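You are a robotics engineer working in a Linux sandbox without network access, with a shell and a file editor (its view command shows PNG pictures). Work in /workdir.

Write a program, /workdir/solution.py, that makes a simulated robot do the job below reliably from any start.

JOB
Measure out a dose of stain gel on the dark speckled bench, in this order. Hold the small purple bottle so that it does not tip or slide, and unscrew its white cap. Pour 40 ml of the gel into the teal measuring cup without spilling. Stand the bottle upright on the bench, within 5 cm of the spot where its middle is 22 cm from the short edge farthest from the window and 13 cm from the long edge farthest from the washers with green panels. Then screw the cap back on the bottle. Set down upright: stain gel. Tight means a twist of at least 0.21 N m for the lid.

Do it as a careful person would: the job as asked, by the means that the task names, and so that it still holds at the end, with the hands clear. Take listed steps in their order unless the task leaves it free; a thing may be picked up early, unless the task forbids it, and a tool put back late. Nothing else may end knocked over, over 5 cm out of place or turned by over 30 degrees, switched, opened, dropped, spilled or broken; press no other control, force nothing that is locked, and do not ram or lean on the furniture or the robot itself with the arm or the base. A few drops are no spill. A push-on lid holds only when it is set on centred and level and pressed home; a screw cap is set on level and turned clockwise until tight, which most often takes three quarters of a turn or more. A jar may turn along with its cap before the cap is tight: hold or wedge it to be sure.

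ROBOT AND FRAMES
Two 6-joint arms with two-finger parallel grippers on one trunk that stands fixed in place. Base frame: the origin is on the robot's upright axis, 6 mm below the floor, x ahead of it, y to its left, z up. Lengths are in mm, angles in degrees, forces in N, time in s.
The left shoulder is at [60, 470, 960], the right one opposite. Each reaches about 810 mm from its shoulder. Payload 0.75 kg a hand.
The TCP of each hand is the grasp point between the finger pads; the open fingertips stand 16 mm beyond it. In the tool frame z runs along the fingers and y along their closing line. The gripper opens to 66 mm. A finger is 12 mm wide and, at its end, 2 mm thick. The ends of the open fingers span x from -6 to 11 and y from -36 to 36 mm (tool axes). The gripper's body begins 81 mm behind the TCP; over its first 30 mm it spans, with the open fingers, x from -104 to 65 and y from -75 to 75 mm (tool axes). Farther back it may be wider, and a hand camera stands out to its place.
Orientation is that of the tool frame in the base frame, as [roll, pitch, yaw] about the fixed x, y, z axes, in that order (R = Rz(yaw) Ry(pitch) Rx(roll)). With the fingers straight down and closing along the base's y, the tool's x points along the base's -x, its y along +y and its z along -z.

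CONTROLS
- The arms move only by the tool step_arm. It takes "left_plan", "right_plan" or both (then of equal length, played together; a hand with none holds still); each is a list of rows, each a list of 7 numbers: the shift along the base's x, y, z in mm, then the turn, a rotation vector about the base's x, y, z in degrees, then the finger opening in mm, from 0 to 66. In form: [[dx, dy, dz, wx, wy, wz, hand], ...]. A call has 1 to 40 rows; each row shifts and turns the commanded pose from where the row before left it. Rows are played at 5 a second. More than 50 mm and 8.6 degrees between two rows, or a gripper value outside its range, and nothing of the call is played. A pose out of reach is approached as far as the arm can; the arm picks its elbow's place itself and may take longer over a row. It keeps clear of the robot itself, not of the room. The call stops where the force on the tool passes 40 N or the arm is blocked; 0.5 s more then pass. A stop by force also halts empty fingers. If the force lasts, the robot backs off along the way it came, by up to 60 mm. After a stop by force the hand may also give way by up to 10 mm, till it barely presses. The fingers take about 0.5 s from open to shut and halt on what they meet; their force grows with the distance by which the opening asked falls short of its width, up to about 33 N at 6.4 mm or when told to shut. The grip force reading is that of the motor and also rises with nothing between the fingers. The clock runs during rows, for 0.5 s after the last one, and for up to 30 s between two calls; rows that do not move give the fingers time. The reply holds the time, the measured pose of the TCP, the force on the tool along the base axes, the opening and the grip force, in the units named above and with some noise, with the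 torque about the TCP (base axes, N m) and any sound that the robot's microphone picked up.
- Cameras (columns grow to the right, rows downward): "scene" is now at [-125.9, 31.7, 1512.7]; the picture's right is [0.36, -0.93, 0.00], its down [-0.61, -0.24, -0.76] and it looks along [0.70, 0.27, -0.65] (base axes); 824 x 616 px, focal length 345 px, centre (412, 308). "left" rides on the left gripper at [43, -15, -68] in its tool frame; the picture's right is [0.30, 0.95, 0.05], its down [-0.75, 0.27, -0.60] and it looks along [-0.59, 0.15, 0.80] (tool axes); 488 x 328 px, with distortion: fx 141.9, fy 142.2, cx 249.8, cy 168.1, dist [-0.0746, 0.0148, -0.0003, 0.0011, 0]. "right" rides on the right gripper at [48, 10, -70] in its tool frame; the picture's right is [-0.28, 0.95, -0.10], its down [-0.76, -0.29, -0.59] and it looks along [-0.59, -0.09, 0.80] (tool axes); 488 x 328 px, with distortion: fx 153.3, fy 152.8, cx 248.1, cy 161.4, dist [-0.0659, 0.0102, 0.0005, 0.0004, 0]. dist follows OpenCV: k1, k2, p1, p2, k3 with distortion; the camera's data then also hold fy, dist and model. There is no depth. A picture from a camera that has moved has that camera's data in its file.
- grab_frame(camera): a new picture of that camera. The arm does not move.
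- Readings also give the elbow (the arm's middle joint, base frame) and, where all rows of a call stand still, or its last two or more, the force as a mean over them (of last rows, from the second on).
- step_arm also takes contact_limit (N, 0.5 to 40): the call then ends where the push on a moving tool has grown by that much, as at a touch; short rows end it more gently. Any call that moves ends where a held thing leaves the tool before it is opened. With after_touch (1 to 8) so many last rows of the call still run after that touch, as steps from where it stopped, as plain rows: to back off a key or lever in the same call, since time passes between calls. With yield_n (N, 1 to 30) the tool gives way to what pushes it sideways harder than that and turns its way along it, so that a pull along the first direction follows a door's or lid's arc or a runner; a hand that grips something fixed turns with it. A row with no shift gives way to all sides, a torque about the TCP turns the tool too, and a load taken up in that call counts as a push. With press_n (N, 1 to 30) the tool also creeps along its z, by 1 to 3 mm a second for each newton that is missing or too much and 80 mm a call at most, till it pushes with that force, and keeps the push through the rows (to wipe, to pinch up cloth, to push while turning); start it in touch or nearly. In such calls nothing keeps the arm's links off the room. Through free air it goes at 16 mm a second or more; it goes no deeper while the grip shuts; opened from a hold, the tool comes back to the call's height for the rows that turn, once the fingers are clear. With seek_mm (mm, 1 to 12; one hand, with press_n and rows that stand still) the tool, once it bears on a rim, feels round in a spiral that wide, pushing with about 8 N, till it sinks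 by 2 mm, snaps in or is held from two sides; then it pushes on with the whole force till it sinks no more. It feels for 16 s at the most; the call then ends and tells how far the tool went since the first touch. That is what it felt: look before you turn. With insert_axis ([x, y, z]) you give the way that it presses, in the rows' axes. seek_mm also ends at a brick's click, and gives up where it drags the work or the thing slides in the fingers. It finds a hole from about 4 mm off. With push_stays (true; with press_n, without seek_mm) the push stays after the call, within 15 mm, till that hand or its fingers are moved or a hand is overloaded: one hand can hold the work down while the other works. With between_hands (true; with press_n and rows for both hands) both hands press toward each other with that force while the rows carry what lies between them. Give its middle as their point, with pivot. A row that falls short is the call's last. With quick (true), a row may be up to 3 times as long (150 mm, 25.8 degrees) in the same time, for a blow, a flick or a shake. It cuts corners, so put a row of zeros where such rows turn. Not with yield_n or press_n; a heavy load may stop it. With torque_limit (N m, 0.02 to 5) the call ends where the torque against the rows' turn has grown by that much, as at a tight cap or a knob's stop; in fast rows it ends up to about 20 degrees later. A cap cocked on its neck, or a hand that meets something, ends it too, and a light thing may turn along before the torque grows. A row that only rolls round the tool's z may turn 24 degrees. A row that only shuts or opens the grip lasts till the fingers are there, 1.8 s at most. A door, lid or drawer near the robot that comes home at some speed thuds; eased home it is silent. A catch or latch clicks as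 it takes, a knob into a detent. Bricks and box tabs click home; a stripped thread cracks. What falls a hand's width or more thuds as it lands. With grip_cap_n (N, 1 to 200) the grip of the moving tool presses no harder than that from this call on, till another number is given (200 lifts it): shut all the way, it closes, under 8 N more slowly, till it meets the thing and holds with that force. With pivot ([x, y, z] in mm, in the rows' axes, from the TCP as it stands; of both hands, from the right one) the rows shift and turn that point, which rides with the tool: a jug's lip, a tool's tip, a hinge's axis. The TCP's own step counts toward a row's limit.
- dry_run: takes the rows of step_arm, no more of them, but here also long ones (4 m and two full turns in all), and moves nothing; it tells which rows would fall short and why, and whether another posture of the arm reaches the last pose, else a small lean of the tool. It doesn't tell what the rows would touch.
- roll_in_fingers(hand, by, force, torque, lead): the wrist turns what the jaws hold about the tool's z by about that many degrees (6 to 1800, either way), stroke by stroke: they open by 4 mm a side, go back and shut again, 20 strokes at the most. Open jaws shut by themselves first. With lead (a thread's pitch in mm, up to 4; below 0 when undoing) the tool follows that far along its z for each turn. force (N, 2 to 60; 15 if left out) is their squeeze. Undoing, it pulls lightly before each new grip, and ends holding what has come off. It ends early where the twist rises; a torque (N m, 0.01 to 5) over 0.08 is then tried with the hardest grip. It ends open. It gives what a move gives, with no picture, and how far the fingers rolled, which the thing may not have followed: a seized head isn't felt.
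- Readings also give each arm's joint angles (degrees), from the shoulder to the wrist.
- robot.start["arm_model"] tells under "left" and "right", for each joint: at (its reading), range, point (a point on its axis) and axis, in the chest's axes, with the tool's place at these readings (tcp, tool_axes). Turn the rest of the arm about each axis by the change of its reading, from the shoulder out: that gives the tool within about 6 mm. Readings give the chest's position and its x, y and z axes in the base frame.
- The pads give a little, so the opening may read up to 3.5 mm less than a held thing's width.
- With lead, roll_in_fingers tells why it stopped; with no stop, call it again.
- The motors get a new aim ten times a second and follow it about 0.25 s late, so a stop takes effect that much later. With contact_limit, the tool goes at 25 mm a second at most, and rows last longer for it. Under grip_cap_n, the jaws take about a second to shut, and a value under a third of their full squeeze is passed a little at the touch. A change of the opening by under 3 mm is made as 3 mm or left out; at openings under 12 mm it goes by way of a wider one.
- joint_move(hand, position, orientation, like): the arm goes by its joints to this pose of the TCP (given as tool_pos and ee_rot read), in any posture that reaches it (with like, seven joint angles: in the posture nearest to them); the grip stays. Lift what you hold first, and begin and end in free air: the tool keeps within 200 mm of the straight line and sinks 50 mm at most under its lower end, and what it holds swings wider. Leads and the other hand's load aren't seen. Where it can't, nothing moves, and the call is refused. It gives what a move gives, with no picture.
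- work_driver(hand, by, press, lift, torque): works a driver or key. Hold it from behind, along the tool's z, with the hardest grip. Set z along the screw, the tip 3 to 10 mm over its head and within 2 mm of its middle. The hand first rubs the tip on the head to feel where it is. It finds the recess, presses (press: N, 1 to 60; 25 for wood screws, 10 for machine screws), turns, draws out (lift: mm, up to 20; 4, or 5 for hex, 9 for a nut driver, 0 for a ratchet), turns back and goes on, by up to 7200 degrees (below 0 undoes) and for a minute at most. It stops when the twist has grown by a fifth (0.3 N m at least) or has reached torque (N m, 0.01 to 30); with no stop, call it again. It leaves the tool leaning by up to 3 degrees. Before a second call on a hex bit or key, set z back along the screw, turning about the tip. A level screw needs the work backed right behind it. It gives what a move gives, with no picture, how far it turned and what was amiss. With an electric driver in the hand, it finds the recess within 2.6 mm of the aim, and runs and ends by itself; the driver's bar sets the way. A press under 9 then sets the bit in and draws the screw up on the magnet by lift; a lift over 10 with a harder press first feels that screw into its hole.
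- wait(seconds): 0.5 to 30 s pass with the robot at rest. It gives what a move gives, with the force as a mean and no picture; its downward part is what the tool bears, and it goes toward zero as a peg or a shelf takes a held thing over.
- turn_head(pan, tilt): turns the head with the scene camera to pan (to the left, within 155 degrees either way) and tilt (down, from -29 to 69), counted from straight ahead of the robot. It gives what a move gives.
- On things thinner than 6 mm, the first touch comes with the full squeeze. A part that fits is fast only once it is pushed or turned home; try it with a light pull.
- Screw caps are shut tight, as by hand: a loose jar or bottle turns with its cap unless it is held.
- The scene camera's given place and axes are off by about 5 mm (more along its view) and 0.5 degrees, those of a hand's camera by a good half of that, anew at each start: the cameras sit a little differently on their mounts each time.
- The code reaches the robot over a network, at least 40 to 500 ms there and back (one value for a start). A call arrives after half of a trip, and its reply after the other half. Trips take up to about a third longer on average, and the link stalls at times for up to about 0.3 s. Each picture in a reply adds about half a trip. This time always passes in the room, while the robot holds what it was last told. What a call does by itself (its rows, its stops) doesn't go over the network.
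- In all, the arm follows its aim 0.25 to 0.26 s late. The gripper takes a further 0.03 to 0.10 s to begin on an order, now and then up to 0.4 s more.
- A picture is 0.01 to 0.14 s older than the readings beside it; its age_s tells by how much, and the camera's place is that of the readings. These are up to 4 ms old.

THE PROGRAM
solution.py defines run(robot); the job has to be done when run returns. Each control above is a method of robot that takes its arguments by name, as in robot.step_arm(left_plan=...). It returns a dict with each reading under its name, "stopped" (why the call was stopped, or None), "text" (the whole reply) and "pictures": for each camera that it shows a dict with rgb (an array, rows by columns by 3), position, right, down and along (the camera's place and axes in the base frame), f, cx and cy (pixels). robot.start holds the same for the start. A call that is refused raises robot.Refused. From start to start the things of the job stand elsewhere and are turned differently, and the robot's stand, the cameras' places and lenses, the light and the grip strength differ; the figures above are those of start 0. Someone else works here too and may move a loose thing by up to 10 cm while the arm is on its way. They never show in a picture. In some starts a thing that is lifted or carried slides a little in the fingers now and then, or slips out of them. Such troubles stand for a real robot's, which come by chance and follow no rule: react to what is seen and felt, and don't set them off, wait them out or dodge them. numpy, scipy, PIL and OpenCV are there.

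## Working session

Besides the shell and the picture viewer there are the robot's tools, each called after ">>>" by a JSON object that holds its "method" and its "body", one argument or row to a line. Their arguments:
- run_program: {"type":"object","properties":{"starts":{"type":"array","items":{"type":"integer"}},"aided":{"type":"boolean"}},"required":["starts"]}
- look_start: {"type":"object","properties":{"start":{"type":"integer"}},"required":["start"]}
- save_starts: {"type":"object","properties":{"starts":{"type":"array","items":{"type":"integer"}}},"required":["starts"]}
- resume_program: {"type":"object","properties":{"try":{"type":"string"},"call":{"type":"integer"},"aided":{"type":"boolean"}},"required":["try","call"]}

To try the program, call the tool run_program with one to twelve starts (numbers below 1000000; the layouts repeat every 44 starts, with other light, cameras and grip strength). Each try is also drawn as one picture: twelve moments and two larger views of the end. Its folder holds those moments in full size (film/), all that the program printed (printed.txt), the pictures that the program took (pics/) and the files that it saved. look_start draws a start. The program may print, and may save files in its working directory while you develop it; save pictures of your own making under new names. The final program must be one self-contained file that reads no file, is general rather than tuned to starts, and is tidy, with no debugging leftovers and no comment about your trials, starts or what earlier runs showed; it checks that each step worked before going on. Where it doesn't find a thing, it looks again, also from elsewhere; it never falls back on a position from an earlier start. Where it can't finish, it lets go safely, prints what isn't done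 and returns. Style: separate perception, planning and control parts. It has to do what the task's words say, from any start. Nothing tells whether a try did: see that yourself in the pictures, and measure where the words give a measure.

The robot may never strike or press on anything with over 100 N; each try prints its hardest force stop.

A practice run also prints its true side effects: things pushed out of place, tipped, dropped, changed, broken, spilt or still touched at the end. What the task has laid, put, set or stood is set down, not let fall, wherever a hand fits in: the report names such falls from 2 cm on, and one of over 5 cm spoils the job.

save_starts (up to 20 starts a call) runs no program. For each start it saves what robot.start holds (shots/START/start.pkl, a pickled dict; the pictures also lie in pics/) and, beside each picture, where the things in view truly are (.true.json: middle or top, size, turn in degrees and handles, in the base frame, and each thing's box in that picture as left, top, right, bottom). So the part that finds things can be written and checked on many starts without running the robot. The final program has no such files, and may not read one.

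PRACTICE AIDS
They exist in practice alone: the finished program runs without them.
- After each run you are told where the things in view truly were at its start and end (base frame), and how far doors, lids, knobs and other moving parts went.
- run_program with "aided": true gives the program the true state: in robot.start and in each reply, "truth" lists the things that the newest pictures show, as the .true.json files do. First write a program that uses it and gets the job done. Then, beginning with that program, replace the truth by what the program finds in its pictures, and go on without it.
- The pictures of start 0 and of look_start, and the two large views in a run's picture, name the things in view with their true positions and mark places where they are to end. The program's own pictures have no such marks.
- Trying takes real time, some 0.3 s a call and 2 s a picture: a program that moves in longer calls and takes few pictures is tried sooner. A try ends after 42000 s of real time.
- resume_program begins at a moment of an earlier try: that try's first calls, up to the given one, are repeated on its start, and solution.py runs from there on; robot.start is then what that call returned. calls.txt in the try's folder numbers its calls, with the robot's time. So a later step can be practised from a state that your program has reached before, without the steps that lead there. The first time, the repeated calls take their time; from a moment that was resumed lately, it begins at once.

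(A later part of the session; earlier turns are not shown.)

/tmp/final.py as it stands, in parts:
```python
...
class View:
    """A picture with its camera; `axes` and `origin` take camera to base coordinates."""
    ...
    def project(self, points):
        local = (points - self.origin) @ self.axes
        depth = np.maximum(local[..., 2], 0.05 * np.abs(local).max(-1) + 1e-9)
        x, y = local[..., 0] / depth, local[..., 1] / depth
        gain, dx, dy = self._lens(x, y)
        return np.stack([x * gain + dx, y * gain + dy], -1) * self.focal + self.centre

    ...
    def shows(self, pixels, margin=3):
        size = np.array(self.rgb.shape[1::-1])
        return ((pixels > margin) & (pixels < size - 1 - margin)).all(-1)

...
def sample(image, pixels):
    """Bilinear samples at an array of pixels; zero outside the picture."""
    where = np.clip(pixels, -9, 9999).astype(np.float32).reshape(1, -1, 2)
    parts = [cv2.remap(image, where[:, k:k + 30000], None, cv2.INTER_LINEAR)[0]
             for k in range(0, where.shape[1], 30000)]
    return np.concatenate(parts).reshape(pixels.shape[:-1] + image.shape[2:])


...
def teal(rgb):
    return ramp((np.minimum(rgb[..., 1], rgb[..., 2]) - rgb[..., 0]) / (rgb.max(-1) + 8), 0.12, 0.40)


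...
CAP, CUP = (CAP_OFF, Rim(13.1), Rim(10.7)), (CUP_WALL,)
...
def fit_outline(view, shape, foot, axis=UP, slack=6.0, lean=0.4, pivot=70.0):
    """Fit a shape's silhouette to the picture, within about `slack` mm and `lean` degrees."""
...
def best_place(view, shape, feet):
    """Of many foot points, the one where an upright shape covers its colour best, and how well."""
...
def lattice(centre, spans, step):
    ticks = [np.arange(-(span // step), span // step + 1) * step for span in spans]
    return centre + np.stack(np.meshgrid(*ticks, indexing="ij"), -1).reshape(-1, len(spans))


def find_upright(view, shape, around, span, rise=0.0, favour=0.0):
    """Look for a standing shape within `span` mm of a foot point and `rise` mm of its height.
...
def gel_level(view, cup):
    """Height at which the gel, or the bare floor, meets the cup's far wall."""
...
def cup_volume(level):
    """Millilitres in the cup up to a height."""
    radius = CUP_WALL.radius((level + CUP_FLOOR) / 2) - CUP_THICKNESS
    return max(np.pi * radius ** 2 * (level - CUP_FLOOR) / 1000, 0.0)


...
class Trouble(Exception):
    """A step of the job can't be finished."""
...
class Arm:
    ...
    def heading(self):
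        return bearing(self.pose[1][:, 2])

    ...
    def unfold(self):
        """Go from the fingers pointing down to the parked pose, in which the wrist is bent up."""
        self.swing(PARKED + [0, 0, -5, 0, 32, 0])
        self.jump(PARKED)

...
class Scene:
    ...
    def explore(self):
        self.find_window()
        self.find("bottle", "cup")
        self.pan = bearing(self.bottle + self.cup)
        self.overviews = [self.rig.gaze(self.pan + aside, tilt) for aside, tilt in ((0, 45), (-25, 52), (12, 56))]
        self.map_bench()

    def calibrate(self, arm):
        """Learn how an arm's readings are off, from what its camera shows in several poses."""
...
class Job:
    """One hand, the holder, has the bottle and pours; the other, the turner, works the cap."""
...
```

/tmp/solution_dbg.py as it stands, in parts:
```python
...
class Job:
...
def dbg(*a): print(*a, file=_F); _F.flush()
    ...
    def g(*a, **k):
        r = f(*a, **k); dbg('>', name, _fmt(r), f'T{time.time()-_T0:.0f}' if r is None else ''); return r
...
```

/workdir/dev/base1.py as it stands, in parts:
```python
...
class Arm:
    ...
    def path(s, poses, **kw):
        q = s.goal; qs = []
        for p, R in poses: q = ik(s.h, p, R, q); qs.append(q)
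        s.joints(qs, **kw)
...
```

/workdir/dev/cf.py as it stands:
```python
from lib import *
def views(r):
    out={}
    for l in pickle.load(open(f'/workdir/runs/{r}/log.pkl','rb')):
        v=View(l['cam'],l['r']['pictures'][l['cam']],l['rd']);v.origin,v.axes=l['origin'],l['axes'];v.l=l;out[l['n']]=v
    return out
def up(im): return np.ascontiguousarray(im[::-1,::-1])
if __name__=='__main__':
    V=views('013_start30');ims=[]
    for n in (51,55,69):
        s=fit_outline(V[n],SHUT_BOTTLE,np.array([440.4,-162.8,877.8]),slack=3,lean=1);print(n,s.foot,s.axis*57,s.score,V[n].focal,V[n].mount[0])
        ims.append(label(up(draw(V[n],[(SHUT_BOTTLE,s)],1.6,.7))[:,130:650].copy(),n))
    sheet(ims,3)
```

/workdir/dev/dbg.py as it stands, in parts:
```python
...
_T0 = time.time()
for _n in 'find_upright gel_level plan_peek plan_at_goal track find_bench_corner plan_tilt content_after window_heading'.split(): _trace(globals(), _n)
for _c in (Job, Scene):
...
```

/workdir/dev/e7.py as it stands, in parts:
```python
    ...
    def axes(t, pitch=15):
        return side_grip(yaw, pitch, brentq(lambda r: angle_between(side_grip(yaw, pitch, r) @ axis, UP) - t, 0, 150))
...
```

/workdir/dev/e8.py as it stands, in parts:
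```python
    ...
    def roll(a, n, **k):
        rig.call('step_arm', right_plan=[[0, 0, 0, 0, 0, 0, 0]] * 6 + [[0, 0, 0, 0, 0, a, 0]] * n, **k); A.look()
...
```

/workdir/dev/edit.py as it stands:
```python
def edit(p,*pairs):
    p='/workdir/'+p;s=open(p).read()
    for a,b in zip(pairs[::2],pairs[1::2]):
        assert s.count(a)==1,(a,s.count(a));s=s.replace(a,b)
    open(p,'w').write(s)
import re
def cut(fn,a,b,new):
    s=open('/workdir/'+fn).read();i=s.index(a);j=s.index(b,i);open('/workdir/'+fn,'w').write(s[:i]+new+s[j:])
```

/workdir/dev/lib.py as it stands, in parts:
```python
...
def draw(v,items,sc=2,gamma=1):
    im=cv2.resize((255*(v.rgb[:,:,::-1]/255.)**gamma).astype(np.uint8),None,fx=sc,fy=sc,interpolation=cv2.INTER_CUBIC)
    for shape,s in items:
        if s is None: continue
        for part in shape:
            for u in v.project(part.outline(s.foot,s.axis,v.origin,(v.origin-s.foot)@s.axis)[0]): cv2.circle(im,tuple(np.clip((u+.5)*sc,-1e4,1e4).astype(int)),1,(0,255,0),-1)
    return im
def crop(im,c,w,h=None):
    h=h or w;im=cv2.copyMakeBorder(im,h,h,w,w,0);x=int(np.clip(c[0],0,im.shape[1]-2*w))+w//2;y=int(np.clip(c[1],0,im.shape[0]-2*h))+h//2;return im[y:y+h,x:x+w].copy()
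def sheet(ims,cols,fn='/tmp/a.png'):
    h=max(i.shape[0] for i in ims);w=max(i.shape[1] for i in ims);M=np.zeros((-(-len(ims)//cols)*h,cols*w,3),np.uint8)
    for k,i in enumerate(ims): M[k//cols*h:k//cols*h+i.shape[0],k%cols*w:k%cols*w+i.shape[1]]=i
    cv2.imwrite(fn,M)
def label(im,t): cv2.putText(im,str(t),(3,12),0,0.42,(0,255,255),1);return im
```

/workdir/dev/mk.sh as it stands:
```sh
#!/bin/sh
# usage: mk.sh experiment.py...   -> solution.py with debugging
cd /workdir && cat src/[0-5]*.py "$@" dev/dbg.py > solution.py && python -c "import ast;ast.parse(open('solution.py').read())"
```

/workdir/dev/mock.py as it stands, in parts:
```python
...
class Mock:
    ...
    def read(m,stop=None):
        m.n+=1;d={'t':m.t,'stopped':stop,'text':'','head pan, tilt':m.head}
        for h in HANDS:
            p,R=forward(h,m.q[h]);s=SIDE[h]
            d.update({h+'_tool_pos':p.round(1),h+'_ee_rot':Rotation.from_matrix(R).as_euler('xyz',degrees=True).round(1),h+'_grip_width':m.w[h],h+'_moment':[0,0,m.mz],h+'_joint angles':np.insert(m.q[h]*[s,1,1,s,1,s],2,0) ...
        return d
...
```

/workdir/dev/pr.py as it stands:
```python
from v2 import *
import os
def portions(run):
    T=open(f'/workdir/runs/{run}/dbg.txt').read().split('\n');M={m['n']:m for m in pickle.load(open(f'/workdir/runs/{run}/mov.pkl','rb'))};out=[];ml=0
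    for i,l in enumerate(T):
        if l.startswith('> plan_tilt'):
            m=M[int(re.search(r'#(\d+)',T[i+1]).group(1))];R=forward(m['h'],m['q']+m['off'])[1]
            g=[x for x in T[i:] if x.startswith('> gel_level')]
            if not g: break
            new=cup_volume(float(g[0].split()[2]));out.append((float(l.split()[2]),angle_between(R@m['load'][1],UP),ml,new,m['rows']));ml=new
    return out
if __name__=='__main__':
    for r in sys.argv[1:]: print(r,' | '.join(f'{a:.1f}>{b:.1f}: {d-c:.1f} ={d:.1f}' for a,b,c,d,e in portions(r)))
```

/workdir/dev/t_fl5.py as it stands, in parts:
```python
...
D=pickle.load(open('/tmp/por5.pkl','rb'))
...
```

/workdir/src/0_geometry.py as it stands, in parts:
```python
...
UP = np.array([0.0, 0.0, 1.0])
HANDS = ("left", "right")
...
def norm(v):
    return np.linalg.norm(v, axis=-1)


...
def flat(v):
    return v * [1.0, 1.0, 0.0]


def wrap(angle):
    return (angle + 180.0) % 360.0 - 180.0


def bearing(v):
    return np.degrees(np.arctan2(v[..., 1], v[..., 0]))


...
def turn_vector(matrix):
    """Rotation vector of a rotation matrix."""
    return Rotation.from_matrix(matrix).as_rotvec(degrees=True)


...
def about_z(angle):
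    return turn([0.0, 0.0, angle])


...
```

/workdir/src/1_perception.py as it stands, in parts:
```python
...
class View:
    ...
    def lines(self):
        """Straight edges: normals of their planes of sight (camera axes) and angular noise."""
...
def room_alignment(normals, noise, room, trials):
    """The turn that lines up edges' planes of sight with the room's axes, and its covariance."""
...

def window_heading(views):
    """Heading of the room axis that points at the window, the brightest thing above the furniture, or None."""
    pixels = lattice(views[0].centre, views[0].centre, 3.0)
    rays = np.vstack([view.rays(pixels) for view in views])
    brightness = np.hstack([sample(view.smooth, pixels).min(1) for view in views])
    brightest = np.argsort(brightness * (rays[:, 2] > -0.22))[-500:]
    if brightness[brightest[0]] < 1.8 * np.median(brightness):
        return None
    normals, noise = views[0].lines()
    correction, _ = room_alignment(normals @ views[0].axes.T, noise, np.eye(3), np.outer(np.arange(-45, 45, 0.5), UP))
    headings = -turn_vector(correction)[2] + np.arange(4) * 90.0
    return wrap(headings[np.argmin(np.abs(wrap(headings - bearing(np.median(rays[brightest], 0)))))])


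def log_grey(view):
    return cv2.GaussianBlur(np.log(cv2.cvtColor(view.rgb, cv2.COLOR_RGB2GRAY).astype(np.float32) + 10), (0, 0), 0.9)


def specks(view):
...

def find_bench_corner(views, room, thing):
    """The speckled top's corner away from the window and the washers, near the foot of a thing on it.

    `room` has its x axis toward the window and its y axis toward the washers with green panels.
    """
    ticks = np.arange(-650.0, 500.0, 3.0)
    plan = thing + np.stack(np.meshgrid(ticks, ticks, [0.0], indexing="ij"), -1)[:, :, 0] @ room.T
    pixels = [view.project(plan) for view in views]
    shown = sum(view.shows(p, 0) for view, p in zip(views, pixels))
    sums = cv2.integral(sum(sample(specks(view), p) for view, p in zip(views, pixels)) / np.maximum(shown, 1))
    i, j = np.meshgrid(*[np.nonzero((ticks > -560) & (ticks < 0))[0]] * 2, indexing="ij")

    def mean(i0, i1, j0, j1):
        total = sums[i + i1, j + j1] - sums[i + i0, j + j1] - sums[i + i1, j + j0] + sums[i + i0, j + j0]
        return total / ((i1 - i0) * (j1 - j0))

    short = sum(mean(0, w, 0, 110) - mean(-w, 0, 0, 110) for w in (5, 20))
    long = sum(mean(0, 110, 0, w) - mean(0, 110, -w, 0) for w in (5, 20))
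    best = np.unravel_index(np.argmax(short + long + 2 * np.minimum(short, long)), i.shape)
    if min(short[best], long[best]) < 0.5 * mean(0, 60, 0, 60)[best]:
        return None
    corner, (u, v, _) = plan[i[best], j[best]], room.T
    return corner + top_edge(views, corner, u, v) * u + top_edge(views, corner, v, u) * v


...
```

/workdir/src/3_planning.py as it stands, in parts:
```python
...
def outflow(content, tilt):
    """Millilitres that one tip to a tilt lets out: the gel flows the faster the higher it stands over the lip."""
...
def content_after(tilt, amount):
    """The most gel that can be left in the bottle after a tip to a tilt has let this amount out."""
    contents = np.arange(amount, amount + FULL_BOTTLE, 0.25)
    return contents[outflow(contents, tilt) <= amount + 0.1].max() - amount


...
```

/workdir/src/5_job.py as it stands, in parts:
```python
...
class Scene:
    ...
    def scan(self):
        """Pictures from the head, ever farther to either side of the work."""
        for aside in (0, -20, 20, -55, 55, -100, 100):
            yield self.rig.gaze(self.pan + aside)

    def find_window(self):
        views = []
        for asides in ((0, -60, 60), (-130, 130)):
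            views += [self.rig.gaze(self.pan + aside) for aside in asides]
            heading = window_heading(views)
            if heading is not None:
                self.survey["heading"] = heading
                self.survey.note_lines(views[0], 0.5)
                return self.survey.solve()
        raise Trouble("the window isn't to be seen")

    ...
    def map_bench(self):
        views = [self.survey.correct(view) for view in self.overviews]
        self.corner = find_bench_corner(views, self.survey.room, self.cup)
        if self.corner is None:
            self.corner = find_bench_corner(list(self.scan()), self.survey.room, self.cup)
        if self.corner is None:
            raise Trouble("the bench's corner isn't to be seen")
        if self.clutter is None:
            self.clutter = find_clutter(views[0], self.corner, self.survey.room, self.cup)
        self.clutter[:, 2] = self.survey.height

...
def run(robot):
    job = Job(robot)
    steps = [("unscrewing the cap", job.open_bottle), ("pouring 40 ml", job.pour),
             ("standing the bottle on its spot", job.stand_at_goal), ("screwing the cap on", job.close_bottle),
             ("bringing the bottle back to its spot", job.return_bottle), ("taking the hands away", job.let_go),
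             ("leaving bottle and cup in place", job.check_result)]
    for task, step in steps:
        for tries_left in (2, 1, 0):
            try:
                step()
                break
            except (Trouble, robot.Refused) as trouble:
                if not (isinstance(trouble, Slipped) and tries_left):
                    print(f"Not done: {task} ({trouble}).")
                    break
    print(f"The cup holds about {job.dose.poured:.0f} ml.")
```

View /tmp/a.png

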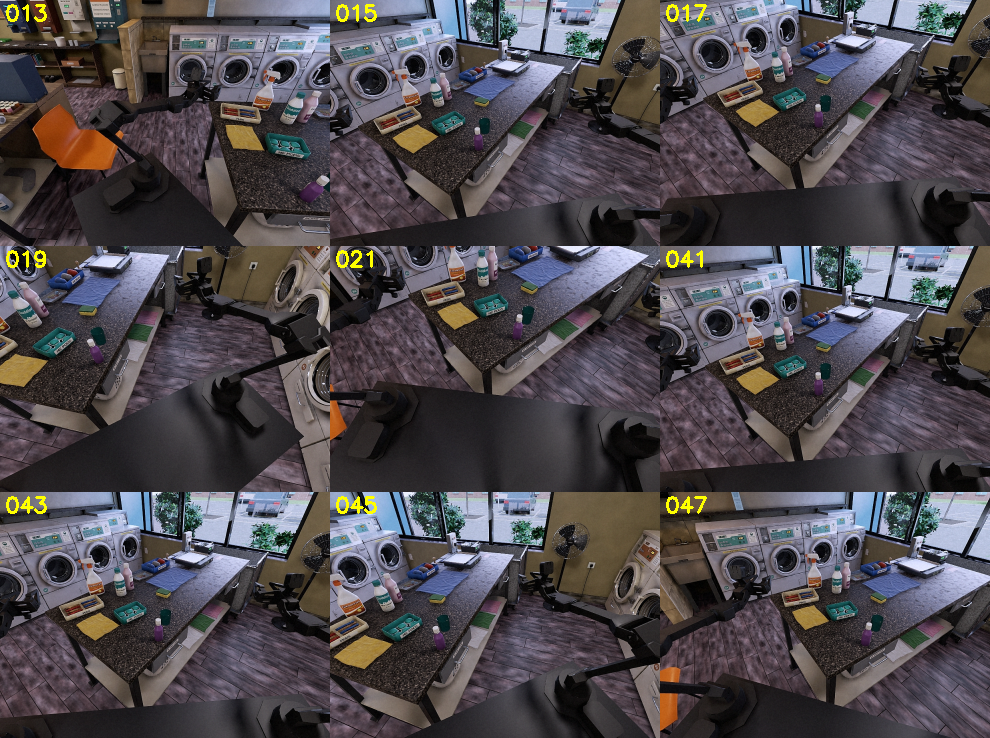

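```bash
cd /workdir/dev; cat > t_corner3.py <<'E'
from cf import *
import json,re
def pics(run,cam='scene'):
    out={}
    for f in sorted(glob.glob(f'/workdir/runs/{run}/pics/*_{cam}.png')):
        out[int(f.split('/')[-1].split('_')[0])]=f
    return out
def load(f):
    d=json.load(open(f[:-4]+'.json'));d['rgb']=cv2.imread(f)[...,::-1];return View('scene',d,None)
T32={1012:(635,-12,1213,114,886,-4),2027:(618,-65,1172,224,882,3),3040:(694,114,1143,360,889,1),4011:(675,74,1163,324,879,0),5025:(626,-67,1200,-186,883,-42),6042:(686,-102,1204,-234,880,-45),7012:(667,78,1192,296,878,6),8028:(520,-134,1169,271,874,4),9044:(610,97,1160,285,890,3),10066:(620,8,1150,314,870,-1),20059:(403,-690,693,-1144,879,-84),30049:(335,-649,635,-1107,878,-93)}
def cases():
    for s,(cx,cy,x,y,z,yaw) in T32.items():
        P=pics(f'032_start{s}');room=about_z(yaw)
        yield s,[load(P[n]) for n in (17,19,21)],room,np.array([cx,cy,z],float),np.array([x,y,z])+room@[-900,-400,0]
    for p in sorted(glob.glob('/workdir/runs/02[027]_*')+glob.glob('/workdir/runs/01[89]_*')):
        r=p.split('/')[-1];P=pics(r);T=open(p+'/dbg.txt').read();S=pickle.load(open(p+'/survey.pkl','rb'));g=lambda k:S['state'][S['slots'][k]]
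        c=np.array(re.findall(r'find_bench_corner \[(.*?)\]',T)[-1].split(),float)
        if all(n in P for n in (17,19,21)): yield r,[load(P[n]) for n in (17,19,21)],about_z(g('heading')[0]),np.r_[g('cup'),g('height')],c
def scores(views,room,thing,measure):
    ticks = np.arange(-650.0, 500.0, 3.0)
    plan = thing + np.stack(np.meshgrid(ticks, ticks, [0.0], indexing="ij"), -1)[:, :, 0] @ room.T
    pixels = [view.project(plan) for view in views]
    shown = sum(view.shows(p, 0) for view, p in zip(views, pixels))
    m=sum(sample(measure(view), p) for view, p in zip(views, pixels)) / np.maximum(shown, 1);sums = cv2.integral(m)
    i, j = np.meshgrid(*[np.nonzero((ticks > -560) & (ticks < 0))[0]] * 2, indexing="ij")
    def mean(i0, i1, j0, j1):
        return (sums[i + i1, j + j1] - sums[i + i0, j + j1] - sums[i + i1, j + j0] + sums[i + i0, j + j0]) / ((i1 - i0) * (j1 - j0))
    short = sum(mean(0, w, 0, 110) - mean(-w, 0, 0, 110) for w in (5, 20));long = sum(mean(0, 110, 0, w) - mean(0, 110, -w, 0) for w in (5, 20))
    M=short + long + 2 * np.minimum(short, long);best = np.unravel_index(np.argmax(M), i.shape)
    far=np.hypot(i-i[best],j-j[best])>20
    return plan[i[best],j[best]],min(short[best],long[best])/mean(0,60,0,60)[best],M[far].max()/M.max(),m,mean(0,60,0,60)[best]
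if __name__=='__main__':
    R=[]
    for s,V,room,cup,c in cases():
        p,ratio,second,m,lev=scores(V,room,cup,specks);R.append((round(float(ratio),2),round(float(second),2),s,((p-c)@room)[:2].round().tolist(),round(float(lev),3)))
        if s==5025: cv2.imwrite('/tmp/a.png',np.hstack([cv2.cvtColor(np.clip(m*4000,0,255).astype(np.uint8),cv2.COLOR_GRAY2BGR),V[2].rgb[30:414,180:600,::-1]]))
    R.sort(key=lambda r:r[0]);print(len(R),*R[:6],sep='\n');print(np.percentile([r[0] for r in R],[25,50,100]),max(r[1] for r in R))
E
python t_corner3.py
```

```text
68
(0.63, 0.6, '020_start13', [-22.0, -3.0], 0.02)
(0.74, 0.79, '027_start871', [-33.0, 0.0], 0.022)
(0.78, 0.61, '019_start28', [-31.0, 9.0], 0.023)
(0.81, 0.57, '018_start20', [-19.0, 0.0], 0.021)
(0.82, 0.78, 5025, [-7.0, -30.0], 0.024)
(0.84, 0.71, '018_start16', [-28.0, 3.0], 0.021)
[0.9 1.  1.4] 0.79
```

View /tmp/a.png

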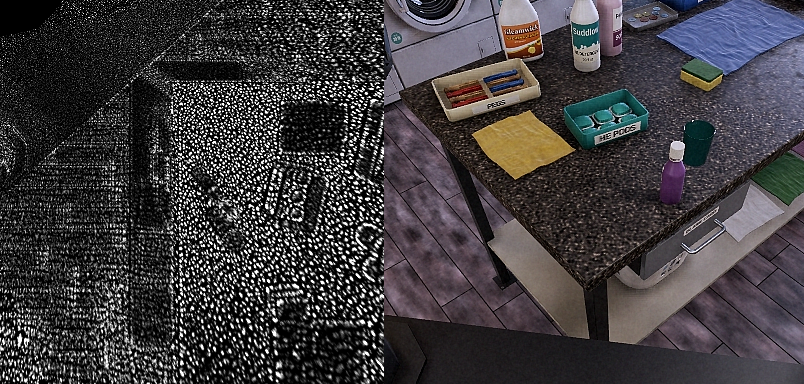

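```bash
cd /workdir; cat > /tmp/exp3.py <<'E'

def run(robot):
    job=Job(robot); sc=job.scene
    for arm in job.rig.arms.values(): arm.unfold()
    def show(): print(sc.survey['heading'],sc.survey['scene'],sc.bottle,sc.cup,sc.corner)
    sc.explore(); show()
    for h in HANDS:
        try: sc.calibrate(job.rig.arms[h])
        except Trouble as t: print(t)
        show()
E
sh dev/mk.sh /tmp/exp3.py
```

```text
(no output)
```

>>> {"method": "resume_program", "body": {
  "try": "032_start5025",
  "call": 1,
  "aided": false
}}

```text
start 5025: the program ran to its end; ended at 46 s after 33 calls; force stops 0; side effects: none; picture: runs/033_start5025/film.png
truly, at the start (base frame, mm): stain gel bottle middle [495.0, -21.0, 947.0], turned 117.0 degrees; measuring cup middle [626.0, -67.0, 920.0], turned -149.0 degrees; folding bench top top [1200.0, -186.0, 883.0], turned -42.0 degrees; lid middle [495.0, -21.0, 1004.0], turned -170.0 degrees
truly, at the end (base frame, mm): stain gel bottle middle [495.0, -21.0, 947.0], turned 117.0 degrees; measuring cup middle [626.0, -67.0, 920.0], turned -149.0 degrees; folding bench top top [1200.0, -186.0, 883.0], turned -42.0 degrees; yellow cleaning cloth middle [626.0, 331.0, 884.0], its own corners [[616.0, 201.0, 885.0], [752.0, 343.0, 884.0], [639.0, 455.0, 884.0], [503.0, 312.0, 884.0]], 100% lying open
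"solution.py", line 1888, in run
    sc.explore(); show()
    ~~~~~~~~~~^^
  File "solution.py", line 1930, in g
    r = f(*a, **k); dbg('>', name, _fmt(r), f'T{time.time()-_T0:.0f}' if r is None else ''); return r
  File "solution.py", line 1308, in explore
    self.map_bench()
    ~~~~~~~~~~~~~~^^
  File "solution.py", line 1930, in g
    r = f(*a, **k); dbg('>', name, _fmt(r), f'T{time.time()-_T0:.0f}' if r is None else ''); return r
  File "solution.py", line 1298, in map_bench
    raise Trouble("the bench's corner isn't to be seen")
<run_path>.Trouble: the bench's corner isn't to be seen
```

```bash
cd /workdir; grep "^> " runs/033_start5025/dbg.txt | grep -v "None T" | cut -c1-120 | head; cd dev; python - <<'E'
from t_corner3 import *
S=pickle.load(open('../runs/033_start5025/survey.pkl','rb'));print({k:S['state'][v].round(1).tolist() for k,v in S['slots'].items() if k not in HANDS})
P=pics('032_start5025');ims=[]
for n in (15,17,41):
    v=load(P[n]);s=find_upright(v,CUP,np.array([500,0,880.]),900);t=fit_outline(v,CUP,np.array([626,-67,883.]));print(n,s and (s.foot.round(),round(s.score,2)),round(t.score,2),best_place(v,CUP,lattice(np.array([626,-67,880.]),[20,20,0],6))[1].round(2),best_place(v,CUP,lattice(np.array([500,0,880.]),[900,900,0],6))[1].round(2))
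    u=v.project(np.array([660,30,900.]))*2;ims.append(crop(draw(v,[(CUP,s or t)],2,.7),u,330))
sheet(ims,3)
E
```

```text
> window_heading 48.01 
> find_upright S([490.8 -22.6 881. ] [0.1 0.1] 0.84) 
> find_upright S([602.3 -66.9 895.3] [-0.  -0.1] 0.90) 
{'scene': [-0.0, 0.1, 0.2, 0.1, -0.1, 0.1], 'heading': [48.0], 'height': [886.9], 'bottle': [483.8, -22.4], 'cup': [610.9, -67.5]}
15 (array([600., -68., 895.]), np.float64(0.92)) 0.9 1.0 1.0
17 (array([605., -68., 890.]), np.float64(0.93)) 0.91 1.0 1.0
41 (array([610., -69., 886.]), np.float64(0.91)) 0.89 1.0 1.0
```

View /tmp/a.png

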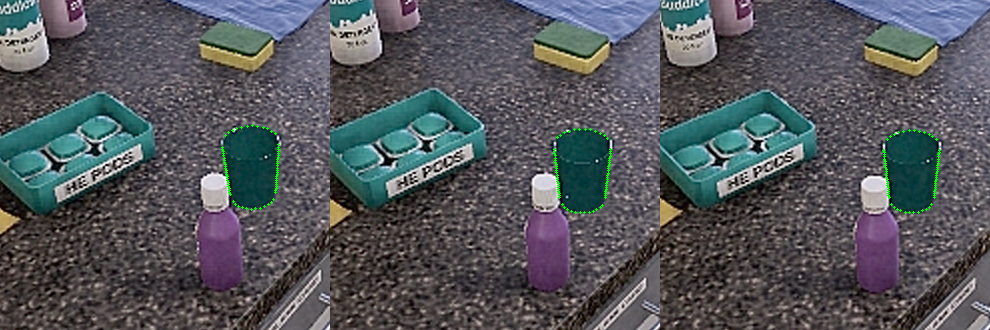

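```bash
cd /workdir/dev; ls ../shots | wc -l; python - <<'E'
from t_corner3 import *
P=pics('032_start5025');V=[load(P[n]) for n in (13,9,11)]
pixels = lattice(V[0].centre, V[0].centre, 3.0)
rays = np.vstack([v.rays(pixels) for v in V]);b = np.hstack([sample(v.smooth, pixels).min(1) for v in V])
top=np.argsort(b*(rays[:,2]>-.22))[-500:];print(b[top[0]],np.median(b),np.histogram(bearing(rays[top]),np.arange(-90,91,15))[0])
ims=[v.rgb[...,::-1].copy() for v in V]
for t in top: cv2.circle(ims[t//len(pixels)],tuple(pixels[t%len(pixels)].astype(int)),2,(0,0,255),-1)
cv2.imwrite('/tmp/a.png',np.vstack([i[:190] for i in ims]))
E
```

```text
44
197.68892 62.356308 [  0   0   0 100  98  36 222  44   0   0   0   0]
```

View /tmp/a.png

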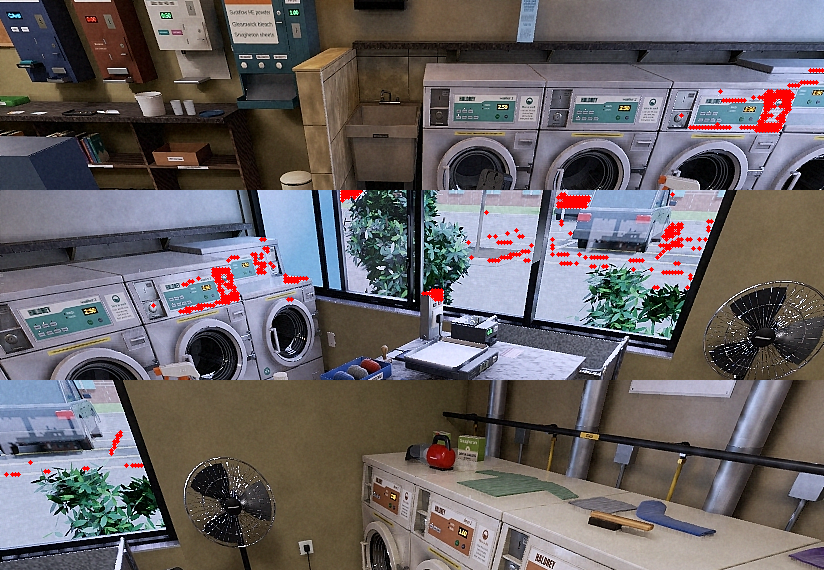

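```bash
cd /workdir/dev; cat > t_win3.py <<'E'
from t_corner3 import *
def wcases():
    for s,V,room,cup,c in cases():
        P=pics(f'032_start{s}' if isinstance(s,int) else s);yield s,[load(P[n]) for n in (9,11,13)],bearing(room[:,0])
def mint(rgb):
    return teal(rgb)*(rgb[...,1]>rgb[...,2]*.97)*(rgb[...,2]-rgb[...,0]>.6*(rgb[...,1]-rgb[...,0]))
if __name__=='__main__':
    R=[];S=[]
    for s,V,h in wcases():
        pixels = lattice(V[0].centre, V[0].centre, 3.0)
        rays = np.vstack([v.rays(pixels) for v in V]);c = np.vstack([sample(v.smooth, pixels) for v in V]);b=c.min(1);rel=rays@about_z(h)
        o=np.argsort(b*(rays[:,2]>-.22));r=[bearing(np.median(rel[o[-n:]],0)) for n in (500,1500,3000)]
        g=(mint(c)>.3)*(rays[:,2]>-.25)*(c[:,1]>1.2*np.median(c[:,1]))
        R.append(r+[bearing(np.median(rel[g],0)),g.sum(),b[o[-500]]/np.median(b),b[o[-1500]]/np.median(b)]);S.append(s)
    R=np.array(R);np.set_printoptions(precision=1,suppress=True);print(np.percentile(R,[0,5,50,95,100],axis=0));print(R[S.index(5025)],[S[i] for i in np.argsort(R[:,3])[[0,1,-2,-1]]])
E
python t_win3.py
```

```text
[[  -4.4   -2.3   -1.7    1.9   96.     2.9    2.8]
 [  -0.3    1.     0.2   12.8  177.8    3.1    2.9]
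 [  14.2   13.6   13.5   44.6  487.     3.4    3.2]
 [  42.4   25.9   22.5   68.7  966.8    4.     3.8]
 [  49.2   41.4   27.    69.9 1319.     4.3    4.2]]
[ 49.2  22.4  20.6   9.8 525.    3.2   3. ] ['020_start18', 1012, '027_start750', '018_start11']
```

```bash
cd /workdir/dev; cat > /tmp/e.py <<'E'
import sys; sys.path.insert(0,'/workdir/dev')
from edit import *
s=open('/workdir/src/1_perception.py').read()
a,b=s.index('def window_heading'),s.index('def log_grey')
s=s[:a]+'''def window_heading(views):
    """Heading of the room axis that has the bright window ahead and the green panels on its left, or None."""
    pixels = lattice(views[0].centre, views[0].centre, 3.0)
    rays = np.vstack([view.rays(pixels) for view in views])
    colours = np.vstack([sample(view.smooth, pixels) for view in views])
    brightness = colours.min(1) / np.median(colours.min(1)) * (rays[:, 2] > -0.22)  # above the furniture
    window = brightness > max(np.sort(brightness)[-3000], 1.8)
    panels = (brightness > 0.8) & (teal(colours) > 0.3) & (colours[:, 1] > 0.97 * colours[:, 2])
    normals, noise = views[0].lines()
    correction, _ = room_alignment(normals @ views[0].axes.T, noise, np.eye(3), np.outer(np.arange(-45, 45, 0.5), UP))
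    headings = wrap(-turn_vector(correction)[2] + np.arange(4) * 90.0)
    aside = wrap(bearing(rays) - headings[:, None])
    ahead, beside = (window & (np.abs(aside) < 42)).sum(1), (panels & (np.abs(aside - 90) < 40)).sum(1)
    best = np.argmax(ahead * (beside + 30))
    return headings[best] if ahead[best] > 500 else None


'''+s[b:]
open('/workdir/src/1_perception.py','w').write(s)
E
python /tmp/e.py; cd ..; sh dev/mk.sh; cd dev; cat > /tmp/x.py <<'E'
import sys; sys.path.insert(0,'/workdir/dev')
from t_win3 import *
s=open('/workdir/src/1_perception.py').read();src=s[s.index('def window_heading'):s.index('def log_grey')].replace('return headings[best] if ahead[best] > 500 else None','return headings[best],np.roll(ahead,-best),np.roll(beside,-best)')
exec(src);R=[]
for s,V,h in wcases():
    g,a,b=window_heading(V);m=a*(b+30);R.append([abs(wrap(g-h)),*a,*b,m[1:].max()/m[0]*100])
np.set_printoptions(precision=0,suppress=True);print(np.percentile(R,[0,10,50,90,100],axis=0))
E
python /tmp/x.py
```

```text
[[   0.  449.    0.    0.    0.    2.    0.    0.    0.    0.]
 [   0. 1877.    0.    0.    0.   13.    0.    0.    9.    0.]
 [   0. 2565.  110.    0.   56.   64.    0.    9.  228.    8.]
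 [   1. 2976.  594.   52.  361.  314.   10.   18.  607.   44.]
 [  90. 2998. 2196.  207.  601.  754.   55.   38.  984.   83.]]
```

```bash
cd /workdir/dev; cat > /tmp/x.py <<'E'
import sys; sys.path.insert(0,'/workdir/dev')
from t_win3 import *
s=open('/workdir/src/1_perception.py').read();src=s[s.index('def window_heading'):s.index('def log_grey')].replace('return headings[best] if ahead[best] > 500 else None','return headings,ahead,beside')
exec(src);R=[]
for s,V,h in wcases():
    g,a,b=window_heading(V);k=np.argmin(abs(wrap(g-h)));a,b=np.roll(a,-k),np.roll(b,-k);m=a*(b+30);R.append((m[1:].max()/m[0],s,a,b,V,h))
R.sort(key=lambda r:-r[0]);ims=[]
for q,s,a,b,V,h in R[:4]:
    print(s,a,b,round(h))
    az,el=np.meshgrid(np.radians(h+np.arange(140,-70,-.2)),np.radians(np.arange(4,-18,-.2)));d=np.stack([np.cos(az)*np.cos(el),np.sin(az)*np.cos(el),np.sin(el)],-1)
    im=np.zeros(d.shape,np.uint8)
    for v in V[::-1]:
        p=v.project(v.origin+1000*d);ok=v.shows(p,0);im[ok]=sample(v.smooth,p)[ok]
    ims.append(im[...,::-1])
cv2.imwrite('/tmp/a.png',np.vstack(ims))
E
python /tmp/x.py
```

```text
018_start4 [1966   18    0  945] [ 11   0  17 754] 1
018_start16 [2196   68    0  592] [ 10   0  14 622] 5
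4011 [1357   80    0 1181] [ 19   0   9 145] 0
022_start17 [2032   54    0  763] [ 46   0   8 508] 3
```

View /tmp/a.png

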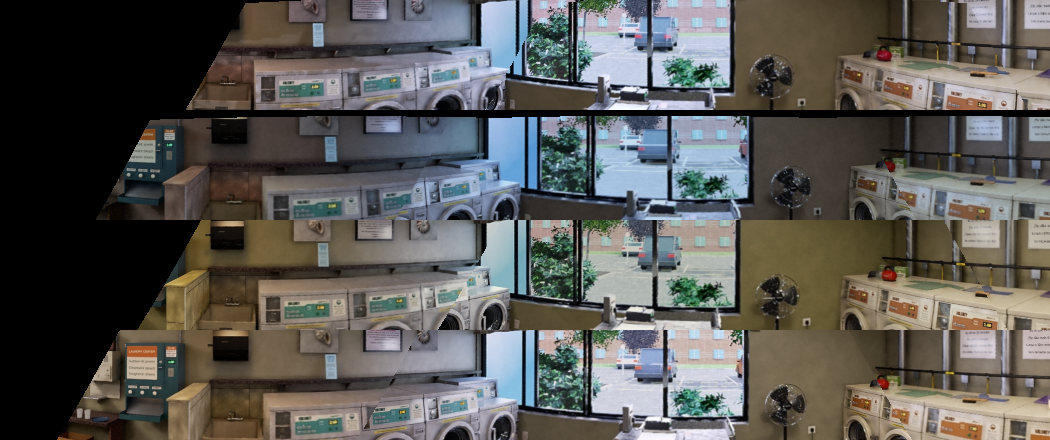

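```bash
cd /workdir/dev; cat > /tmp/x.py <<'E'
import sys; sys.path.insert(0,'/workdir/dev')
from t_win3 import *
R=[]
for s,V,h in wcases():
    pixels = lattice(V[0].centre, V[0].centre, 3.0)
    rays = np.vstack([v.rays(pixels) for v in V]);b = np.vstack([sample(v.smooth, pixels) for v in V]).min(1);b=b/np.median(b);r=[]
    for z in (-.22,-.16,-.12):
        hi=rays[:,2]>z
        for q in (85,):
            w=hi&(b>np.percentile(b[hi],q));a=(w&(abs(wrap(bearing(rays)-h-np.arange(4)[:,None]*90))<45)).sum(1);r+=[100*a[0]/a.sum(),100*a[1:].max()/a.sum(),np.percentile(b[hi],q)*10]
    R.append(r+[hi.sum()])
np.set_printoptions(precision=0,suppress=True);print(np.percentile(R,[0,10,50,90,100],axis=0))
E
python /tmp/x.py
```

```text
[[   47.     4.    22.    43.     2.    21.    37.     2.    21. 15738.]
 [   64.     7.    25.    66.     6.    25.    64.     6.    25. 16710.]
 [   75.    16.    27.    77.    16.    27.    78.    18.    27. 26529.]
 [   90.    26.    29.    92.    26.    29.    92.    27.    30. 35022.]
 [   93.    40.    32.    97.    41.    32.    97.    43.    32. 36183.]]
```

```bash
cd /workdir/dev; cat > /tmp/x.py <<'E'
import sys; sys.path.insert(0,'/workdir/dev')
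from t_win3 import *
R=[]
for s,V,h in wcases():
    pixels = lattice(V[0].centre, V[0].centre, 3.0)
    rays = np.vstack([v.rays(pixels) for v in V])@about_z(h);c = np.vstack([sample(v.smooth, pixels) for v in V]);r=[]
    size=np.hstack([(v.rays(pixels)@v.axes[:,2])**3 for v in V])
    for b in (c.min(1),c[:,2]):
        for z,n in ((-.22,3000),(-.13,1500)):
            o=np.argsort(b*(rays[:,2]>z))[-n:];a=(abs(wrap(bearing(rays[o])-np.arange(4)[:,None]*90))<45)@size[o]
            r+=[bearing(np.median(rays[o],0)),100*a[0]/a.sum(),100*a[1:].max()/a.sum()]
    R.append(r+[10*b[o[0]]/np.median(b)])
np.set_printoptions(precision=0,suppress=True);print(np.percentile(R,[0,10,50,90,100],axis=0))
E
python /tmp/x.py
```

```text
[[ -2.  59.   0. -92.  50.   0.   1.  55.   0.   0.  38.   0.  30.]
 [  2.  74.   0.  -1.  73.   0.  10.  75.   0.   4.  71.   0.  32.]
 [ 13.  89.   8.   7.  95.   4.  20.  96.   3.  21.  98.   1.  35.]
 [ 21. 100.  17.  21. 100.  20.  37. 100.  21.  39. 100.  27.  37.]
 [ 27. 100.  32.  38. 100.  48.  43. 100.  38.  47. 100.  51.  42.]]
```

```bash
cd /workdir/dev; cat > /tmp/e.py <<'E'
import sys; sys.path.insert(0,'/workdir/dev')
from edit import *
s=open('/workdir/src/1_perception.py').read()
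a,b=s.index('def window_heading'),s.index('def log_grey')
s=s[:a]+'''def room_headings(view):
    """The four headings of the room's axes."""
    normals, noise = view.lines()
    correction, _ = room_alignment(normals @ view.axes.T, noise, np.eye(3), np.outer(np.arange(-45, 45, 0.5), UP))
    return wrap(-turn_vector(correction)[2] + np.arange(4) * 90.0)


def window_shares(views, headings):
    """How much of the window, the large bright area above the furniture, lies toward each heading."""
    pixels = lattice(views[0].centre, views[0].centre, 3.0)
    rays = np.vstack([view.rays(pixels) for view in views])
    sizes = np.hstack([(view.rays(pixels) @ view.axes[:, 2]) ** 3 for view in views])
    brightness = np.hstack([sample(view.smooth, pixels).min(1) for view in views])
    brightest = np.argsort(brightness * (rays[:, 2] > -0.22))[-3000:]
    lit = brightness[brightest] > 1.5 * np.median(brightness)
    toward = np.abs(wrap(bearing(rays[brightest]) - headings[:, None])) < 45
    return (toward & lit) @ sizes[brightest] / sizes[brightest].sum()


'''+s[b:]
open('/workdir/src/1_perception.py','w').write(s)
edit('src/1_perception.py',
'''def find_bench_corner(views, room, thing):
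    """The speckled top's corner away from the window and the washers, near the foot of a thing on it.

    `room` has its x axis toward the window and its y axis toward the washers with green panels.
    """
''','''def speckled_corner(views, room, thing):
    """Where the speckled area under a thing begins along both of the room's axes, and how clearly."""
''',
'''    if min(short[best], long[best]) < 0.5 * mean(0, 60, 0, 60)[best]:
        return None
    corner, (u, v, _) = plan[i[best], j[best]], room.T
''','''    return plan[i[best], j[best]], min(short[best], long[best]) / mean(0, 60, 0, 60)[best]


def find_bench_corner(views, room, thing):
    """The top's corner away from the window and the washers, near the foot of a thing on it, or None.

    `room` has its x axis toward the window and its y axis toward the washers with green panels.
    """
    (corner, clarity), (u, v, _) = speckled_corner(views, room, thing), room.T
    if clarity < 0.4:
        return None
''')
E
python /tmp/e.py; cd ..; sed -i 's/content_after window_heading/content_after window_shares speckled_corner/' dev/dbg.py; sh dev/mk.sh; cd dev; cat > /tmp/x.py <<'E'
import sys,time; sys.path.insert(0,'/workdir/dev')
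from t_win3 import *
R=[]
for (s,W,h),(_,V,room,cup,c) in zip(wcases(),cases()):
    t=time.time();H=room_headings(W[0]);H=np.roll(H,-np.argmin(abs(wrap(H-h))));a=window_shares(W,H);k=np.array([speckled_corner(V,about_z(g),cup)[1] for g in H]);m=a*k;m2=a*k**2
    R.append([abs(wrap(H[0]-h)),*a,*k,m[1:].max()/m[0],m2[1:].max()/m2[0],time.time()-t])
np.set_printoptions(precision=2,suppress=True,linewidth=150);print(np.percentile(R,[0,50,100],axis=0))
E
python /tmp/x.py; grep -n "window_heading\|find_bench_corner" mock.py | cut -c1-200
```

```text
[[0.01 0.59 0.   0.   0.   0.64 0.37 0.42 0.57 0.   0.   0.39]
 [0.34 0.9  0.05 0.   0.03 1.   0.61 0.96 0.77 0.06 0.04 0.54]
 [1.18 1.   0.25 0.06 0.32 1.42 1.16 1.36 1.45 0.33 0.31 1.64]]
```

```bash
cd /workdir/dev; cat > /tmp/e.py <<'E'
import sys; sys.path.insert(0,'/workdir/dev')
from edit import *
edit('src/5_job.py',
'''            heading = window_heading(views)
            if heading is not None:
                self.survey["heading"] = heading
''','''            headings = room_headings(views[0])
            shares = window_shares(views, headings)
            if shares.max() > 0.4:
                self.survey["heading"] = headings[shares.argmax()]
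''',
'''        self.corner = find_bench_corner(views, self.survey.room, self.cup)
        if self.corner is None:
            self.corner = find_bench_corner(list(self.scan()), self.survey.room, self.cup)
        if self.corner is None:
            raise Trouble("the bench's corner isn't to be seen")
''','''        corner = find_bench_corner(views, self.survey.room, self.cup)
        if corner is None:
            corner = find_bench_corner(list(self.scan()), self.survey.room, self.cup)
        if corner is None:
            raise Trouble("the bench's corner isn't to be seen")
        self.corner = corner
''',
"except (Trouble, robot.Refused) as trouble","except (Trouble, robot.Refused, np.linalg.LinAlgError) as trouble")
E
python /tmp/e.py; cd ..; sh dev/mk.sh; cd dev; cat > after.py <<'E'
# after.py RUN,cupx,cupy,benchz,yaw ... : levels read back from the pictures of a run of the final build
from t_corner3 import *
def read_back(run,cup,yaw):
    out=[]
    for n,f in sorted({**pics(run,'left'),**pics(run,'right')}.items()):
        d=json.load(open(f[:-4]+'.json'));o=np.array(d['position'])-cup
        if n<110 or o[2]<130 or norm(o[:2])>130 or abs(d['right'][2])<.55: continue
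        v=load(f);N,noise=v.lines();C,_=room_alignment(N@v.axes.T,noise,about_z(yaw),np.random.default_rng(0).normal(size=(2600,3))*5);v.axes=C@v.axes
        s=find_upright(v,CUP,cup,42,20)
        if s and s.score>.25 and (v.origin-s.foot)[2]>1.35*norm(flat(v.origin-s.foot))+35: out.append((n,v,s,gel_level(v,s)))
    return out
if __name__=='__main__':
    ims=[]
    for a in sys.argv[1:]:
        run,x,y,z,yaw=a.split(',');L=read_back(run,np.array([x,y,z],float),float(yaw));print(run,*[f'{n}:{cup_volume(l):.1f}' for n,v,s,l in L])
        for n,v,s,l in L[-5:]:
            u=v.project(s.foot+30*UP).astype(int);c=np.pad(v.rgb,((40,40),(40,40),(0,0)))[u[1]+8:u[1]+72,u[0]:u[0]+80]
            ims.append(label(cv2.resize(np.clip(c[...,::-1]*2.,0,255).astype(np.uint8),None,fx=2.5,fy=2.5,interpolation=cv2.INTER_CUBIC),f'{n} {cup_volume(l):.1f}'))
    sheet(ims,5)
E
python after.py 032_start3040,694,114,889,1 032_start20059,403,-690,879,-84 032_start4011,675,74,879,0
```

```text
032_start3040 143:0.0 153:0.0 163:25.4 173:36.8 183:43.8
032_start20059 149:1.4 159:0.0 169:10.5 179:25.8 188:30.0 198:33.8 208:33.4 218:36.0 228:36.8 237:36.4 246:37.7 255:38.1 264:38.1 273:38.5
032_start4011 152:0.0 162:16.2 172:33.0 182:39.8
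```

View /tmp/a.png

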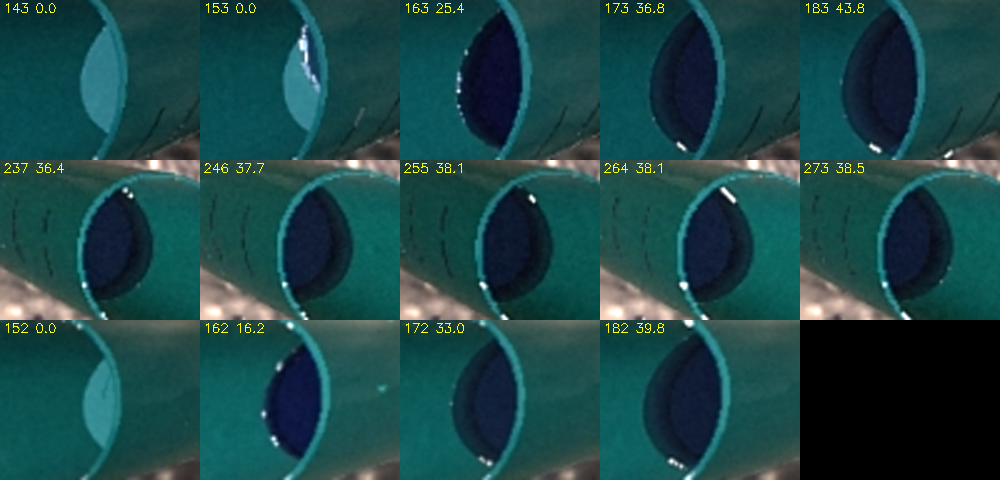

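```bash
cd /workdir/dev; cat > /tmp/x.py <<'E'
import sys; sys.path.insert(0,'/workdir/dev')
from t_fl5 import *
R=[]
for r,P in D.items():
    if r in('022_start33','027_start318'): continue
    for k in range(1,len(P)):
        a,t,c,d,_=P[k];pa,pt,pc,pd,_=P[k-1]
        if c>28.3: R.append((pd-pc,outflow(content_after(pt,max(pd-pc,0)),a),d-c,t-pt,c,pc))
R=np.array(R)
for lo,hi in ((-9,.6),(.6,1.6),(1.6,3.5),(3.5,6),(6,9),(9,13),(13,30)):
    m=R[(R[:,0]>=lo)&(R[:,0]<hi)];print(lo,hi,len(m),'planned',m[:,1].mean().round(1),'actual',m[:,2].mean().round(1),'dtilt',m[:,3].mean().round(2),'excess',np.sort(m[:,2]-m[:,1]).round(1)[[0,len(m)//4,len(m)//2,-3,-2,-1]].tolist())
E
python /tmp/x.py; sed -n '150,175p' ../runs/032_start3040/calls.txt | awk '{printf "%s:%s%s ",$1,$2,substr($4,1,1)}'
```

```text
-9 0.6 28 planned 1.6 actual 1.3 dtilt 0.15 excess [-1.6, -0.9, -0.5, 0.4, 0.7, 7.5]
0.6 1.6 30 planned 1.5 actual 1.2 dtilt -0.01 excess [-1.9, -1.1, -0.4, 1.7, 2.0, 2.7]
1.6 3.5 16 planned 2.2 actual 1.3 dtilt 0.17 excess [-3.0, -2.0, -0.3, 0.6, 0.7, 1.9]
3.5 6 19 planned 2.6 actual 1.9 dtilt 0.23 excess [-3.0, -1.5, -1.0, 1.2, 1.2, 1.6]
6 9 24 planned 3.1 actual 2.7 dtilt 0.22 excess [-7.4, -1.3, -0.3, 2.2, 3.5, 3.6]
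9 13 13 planned 4.1 actual 3.7 dtilt 0.29 excess [-5.3, -1.6, -1.1, 2.0, 2.7, 3.3]
13 30 17 planned 5.6 actual 5.0 dtilt -0.21 excess [-4.9, -2.4, -0.7, 2.5, 3.6, 4.6]
150:296.3g 151:296.7g 152:298.8s 153:303.7s 154:306.0s 155:307.5s 156:313.7s 157:313.9g 158:323.7s 159:324.0g 160:326.2s 161:326.4g 162:327.9s 163:329.0s 164:330.2s 165:331.3s 166:332.4s 167:333.4s 168:334.7s 169:334.9g 170:335.3g 171:335.7g 172:337.2s 173:337.4g 174:341.9s 175:342.8s 
```

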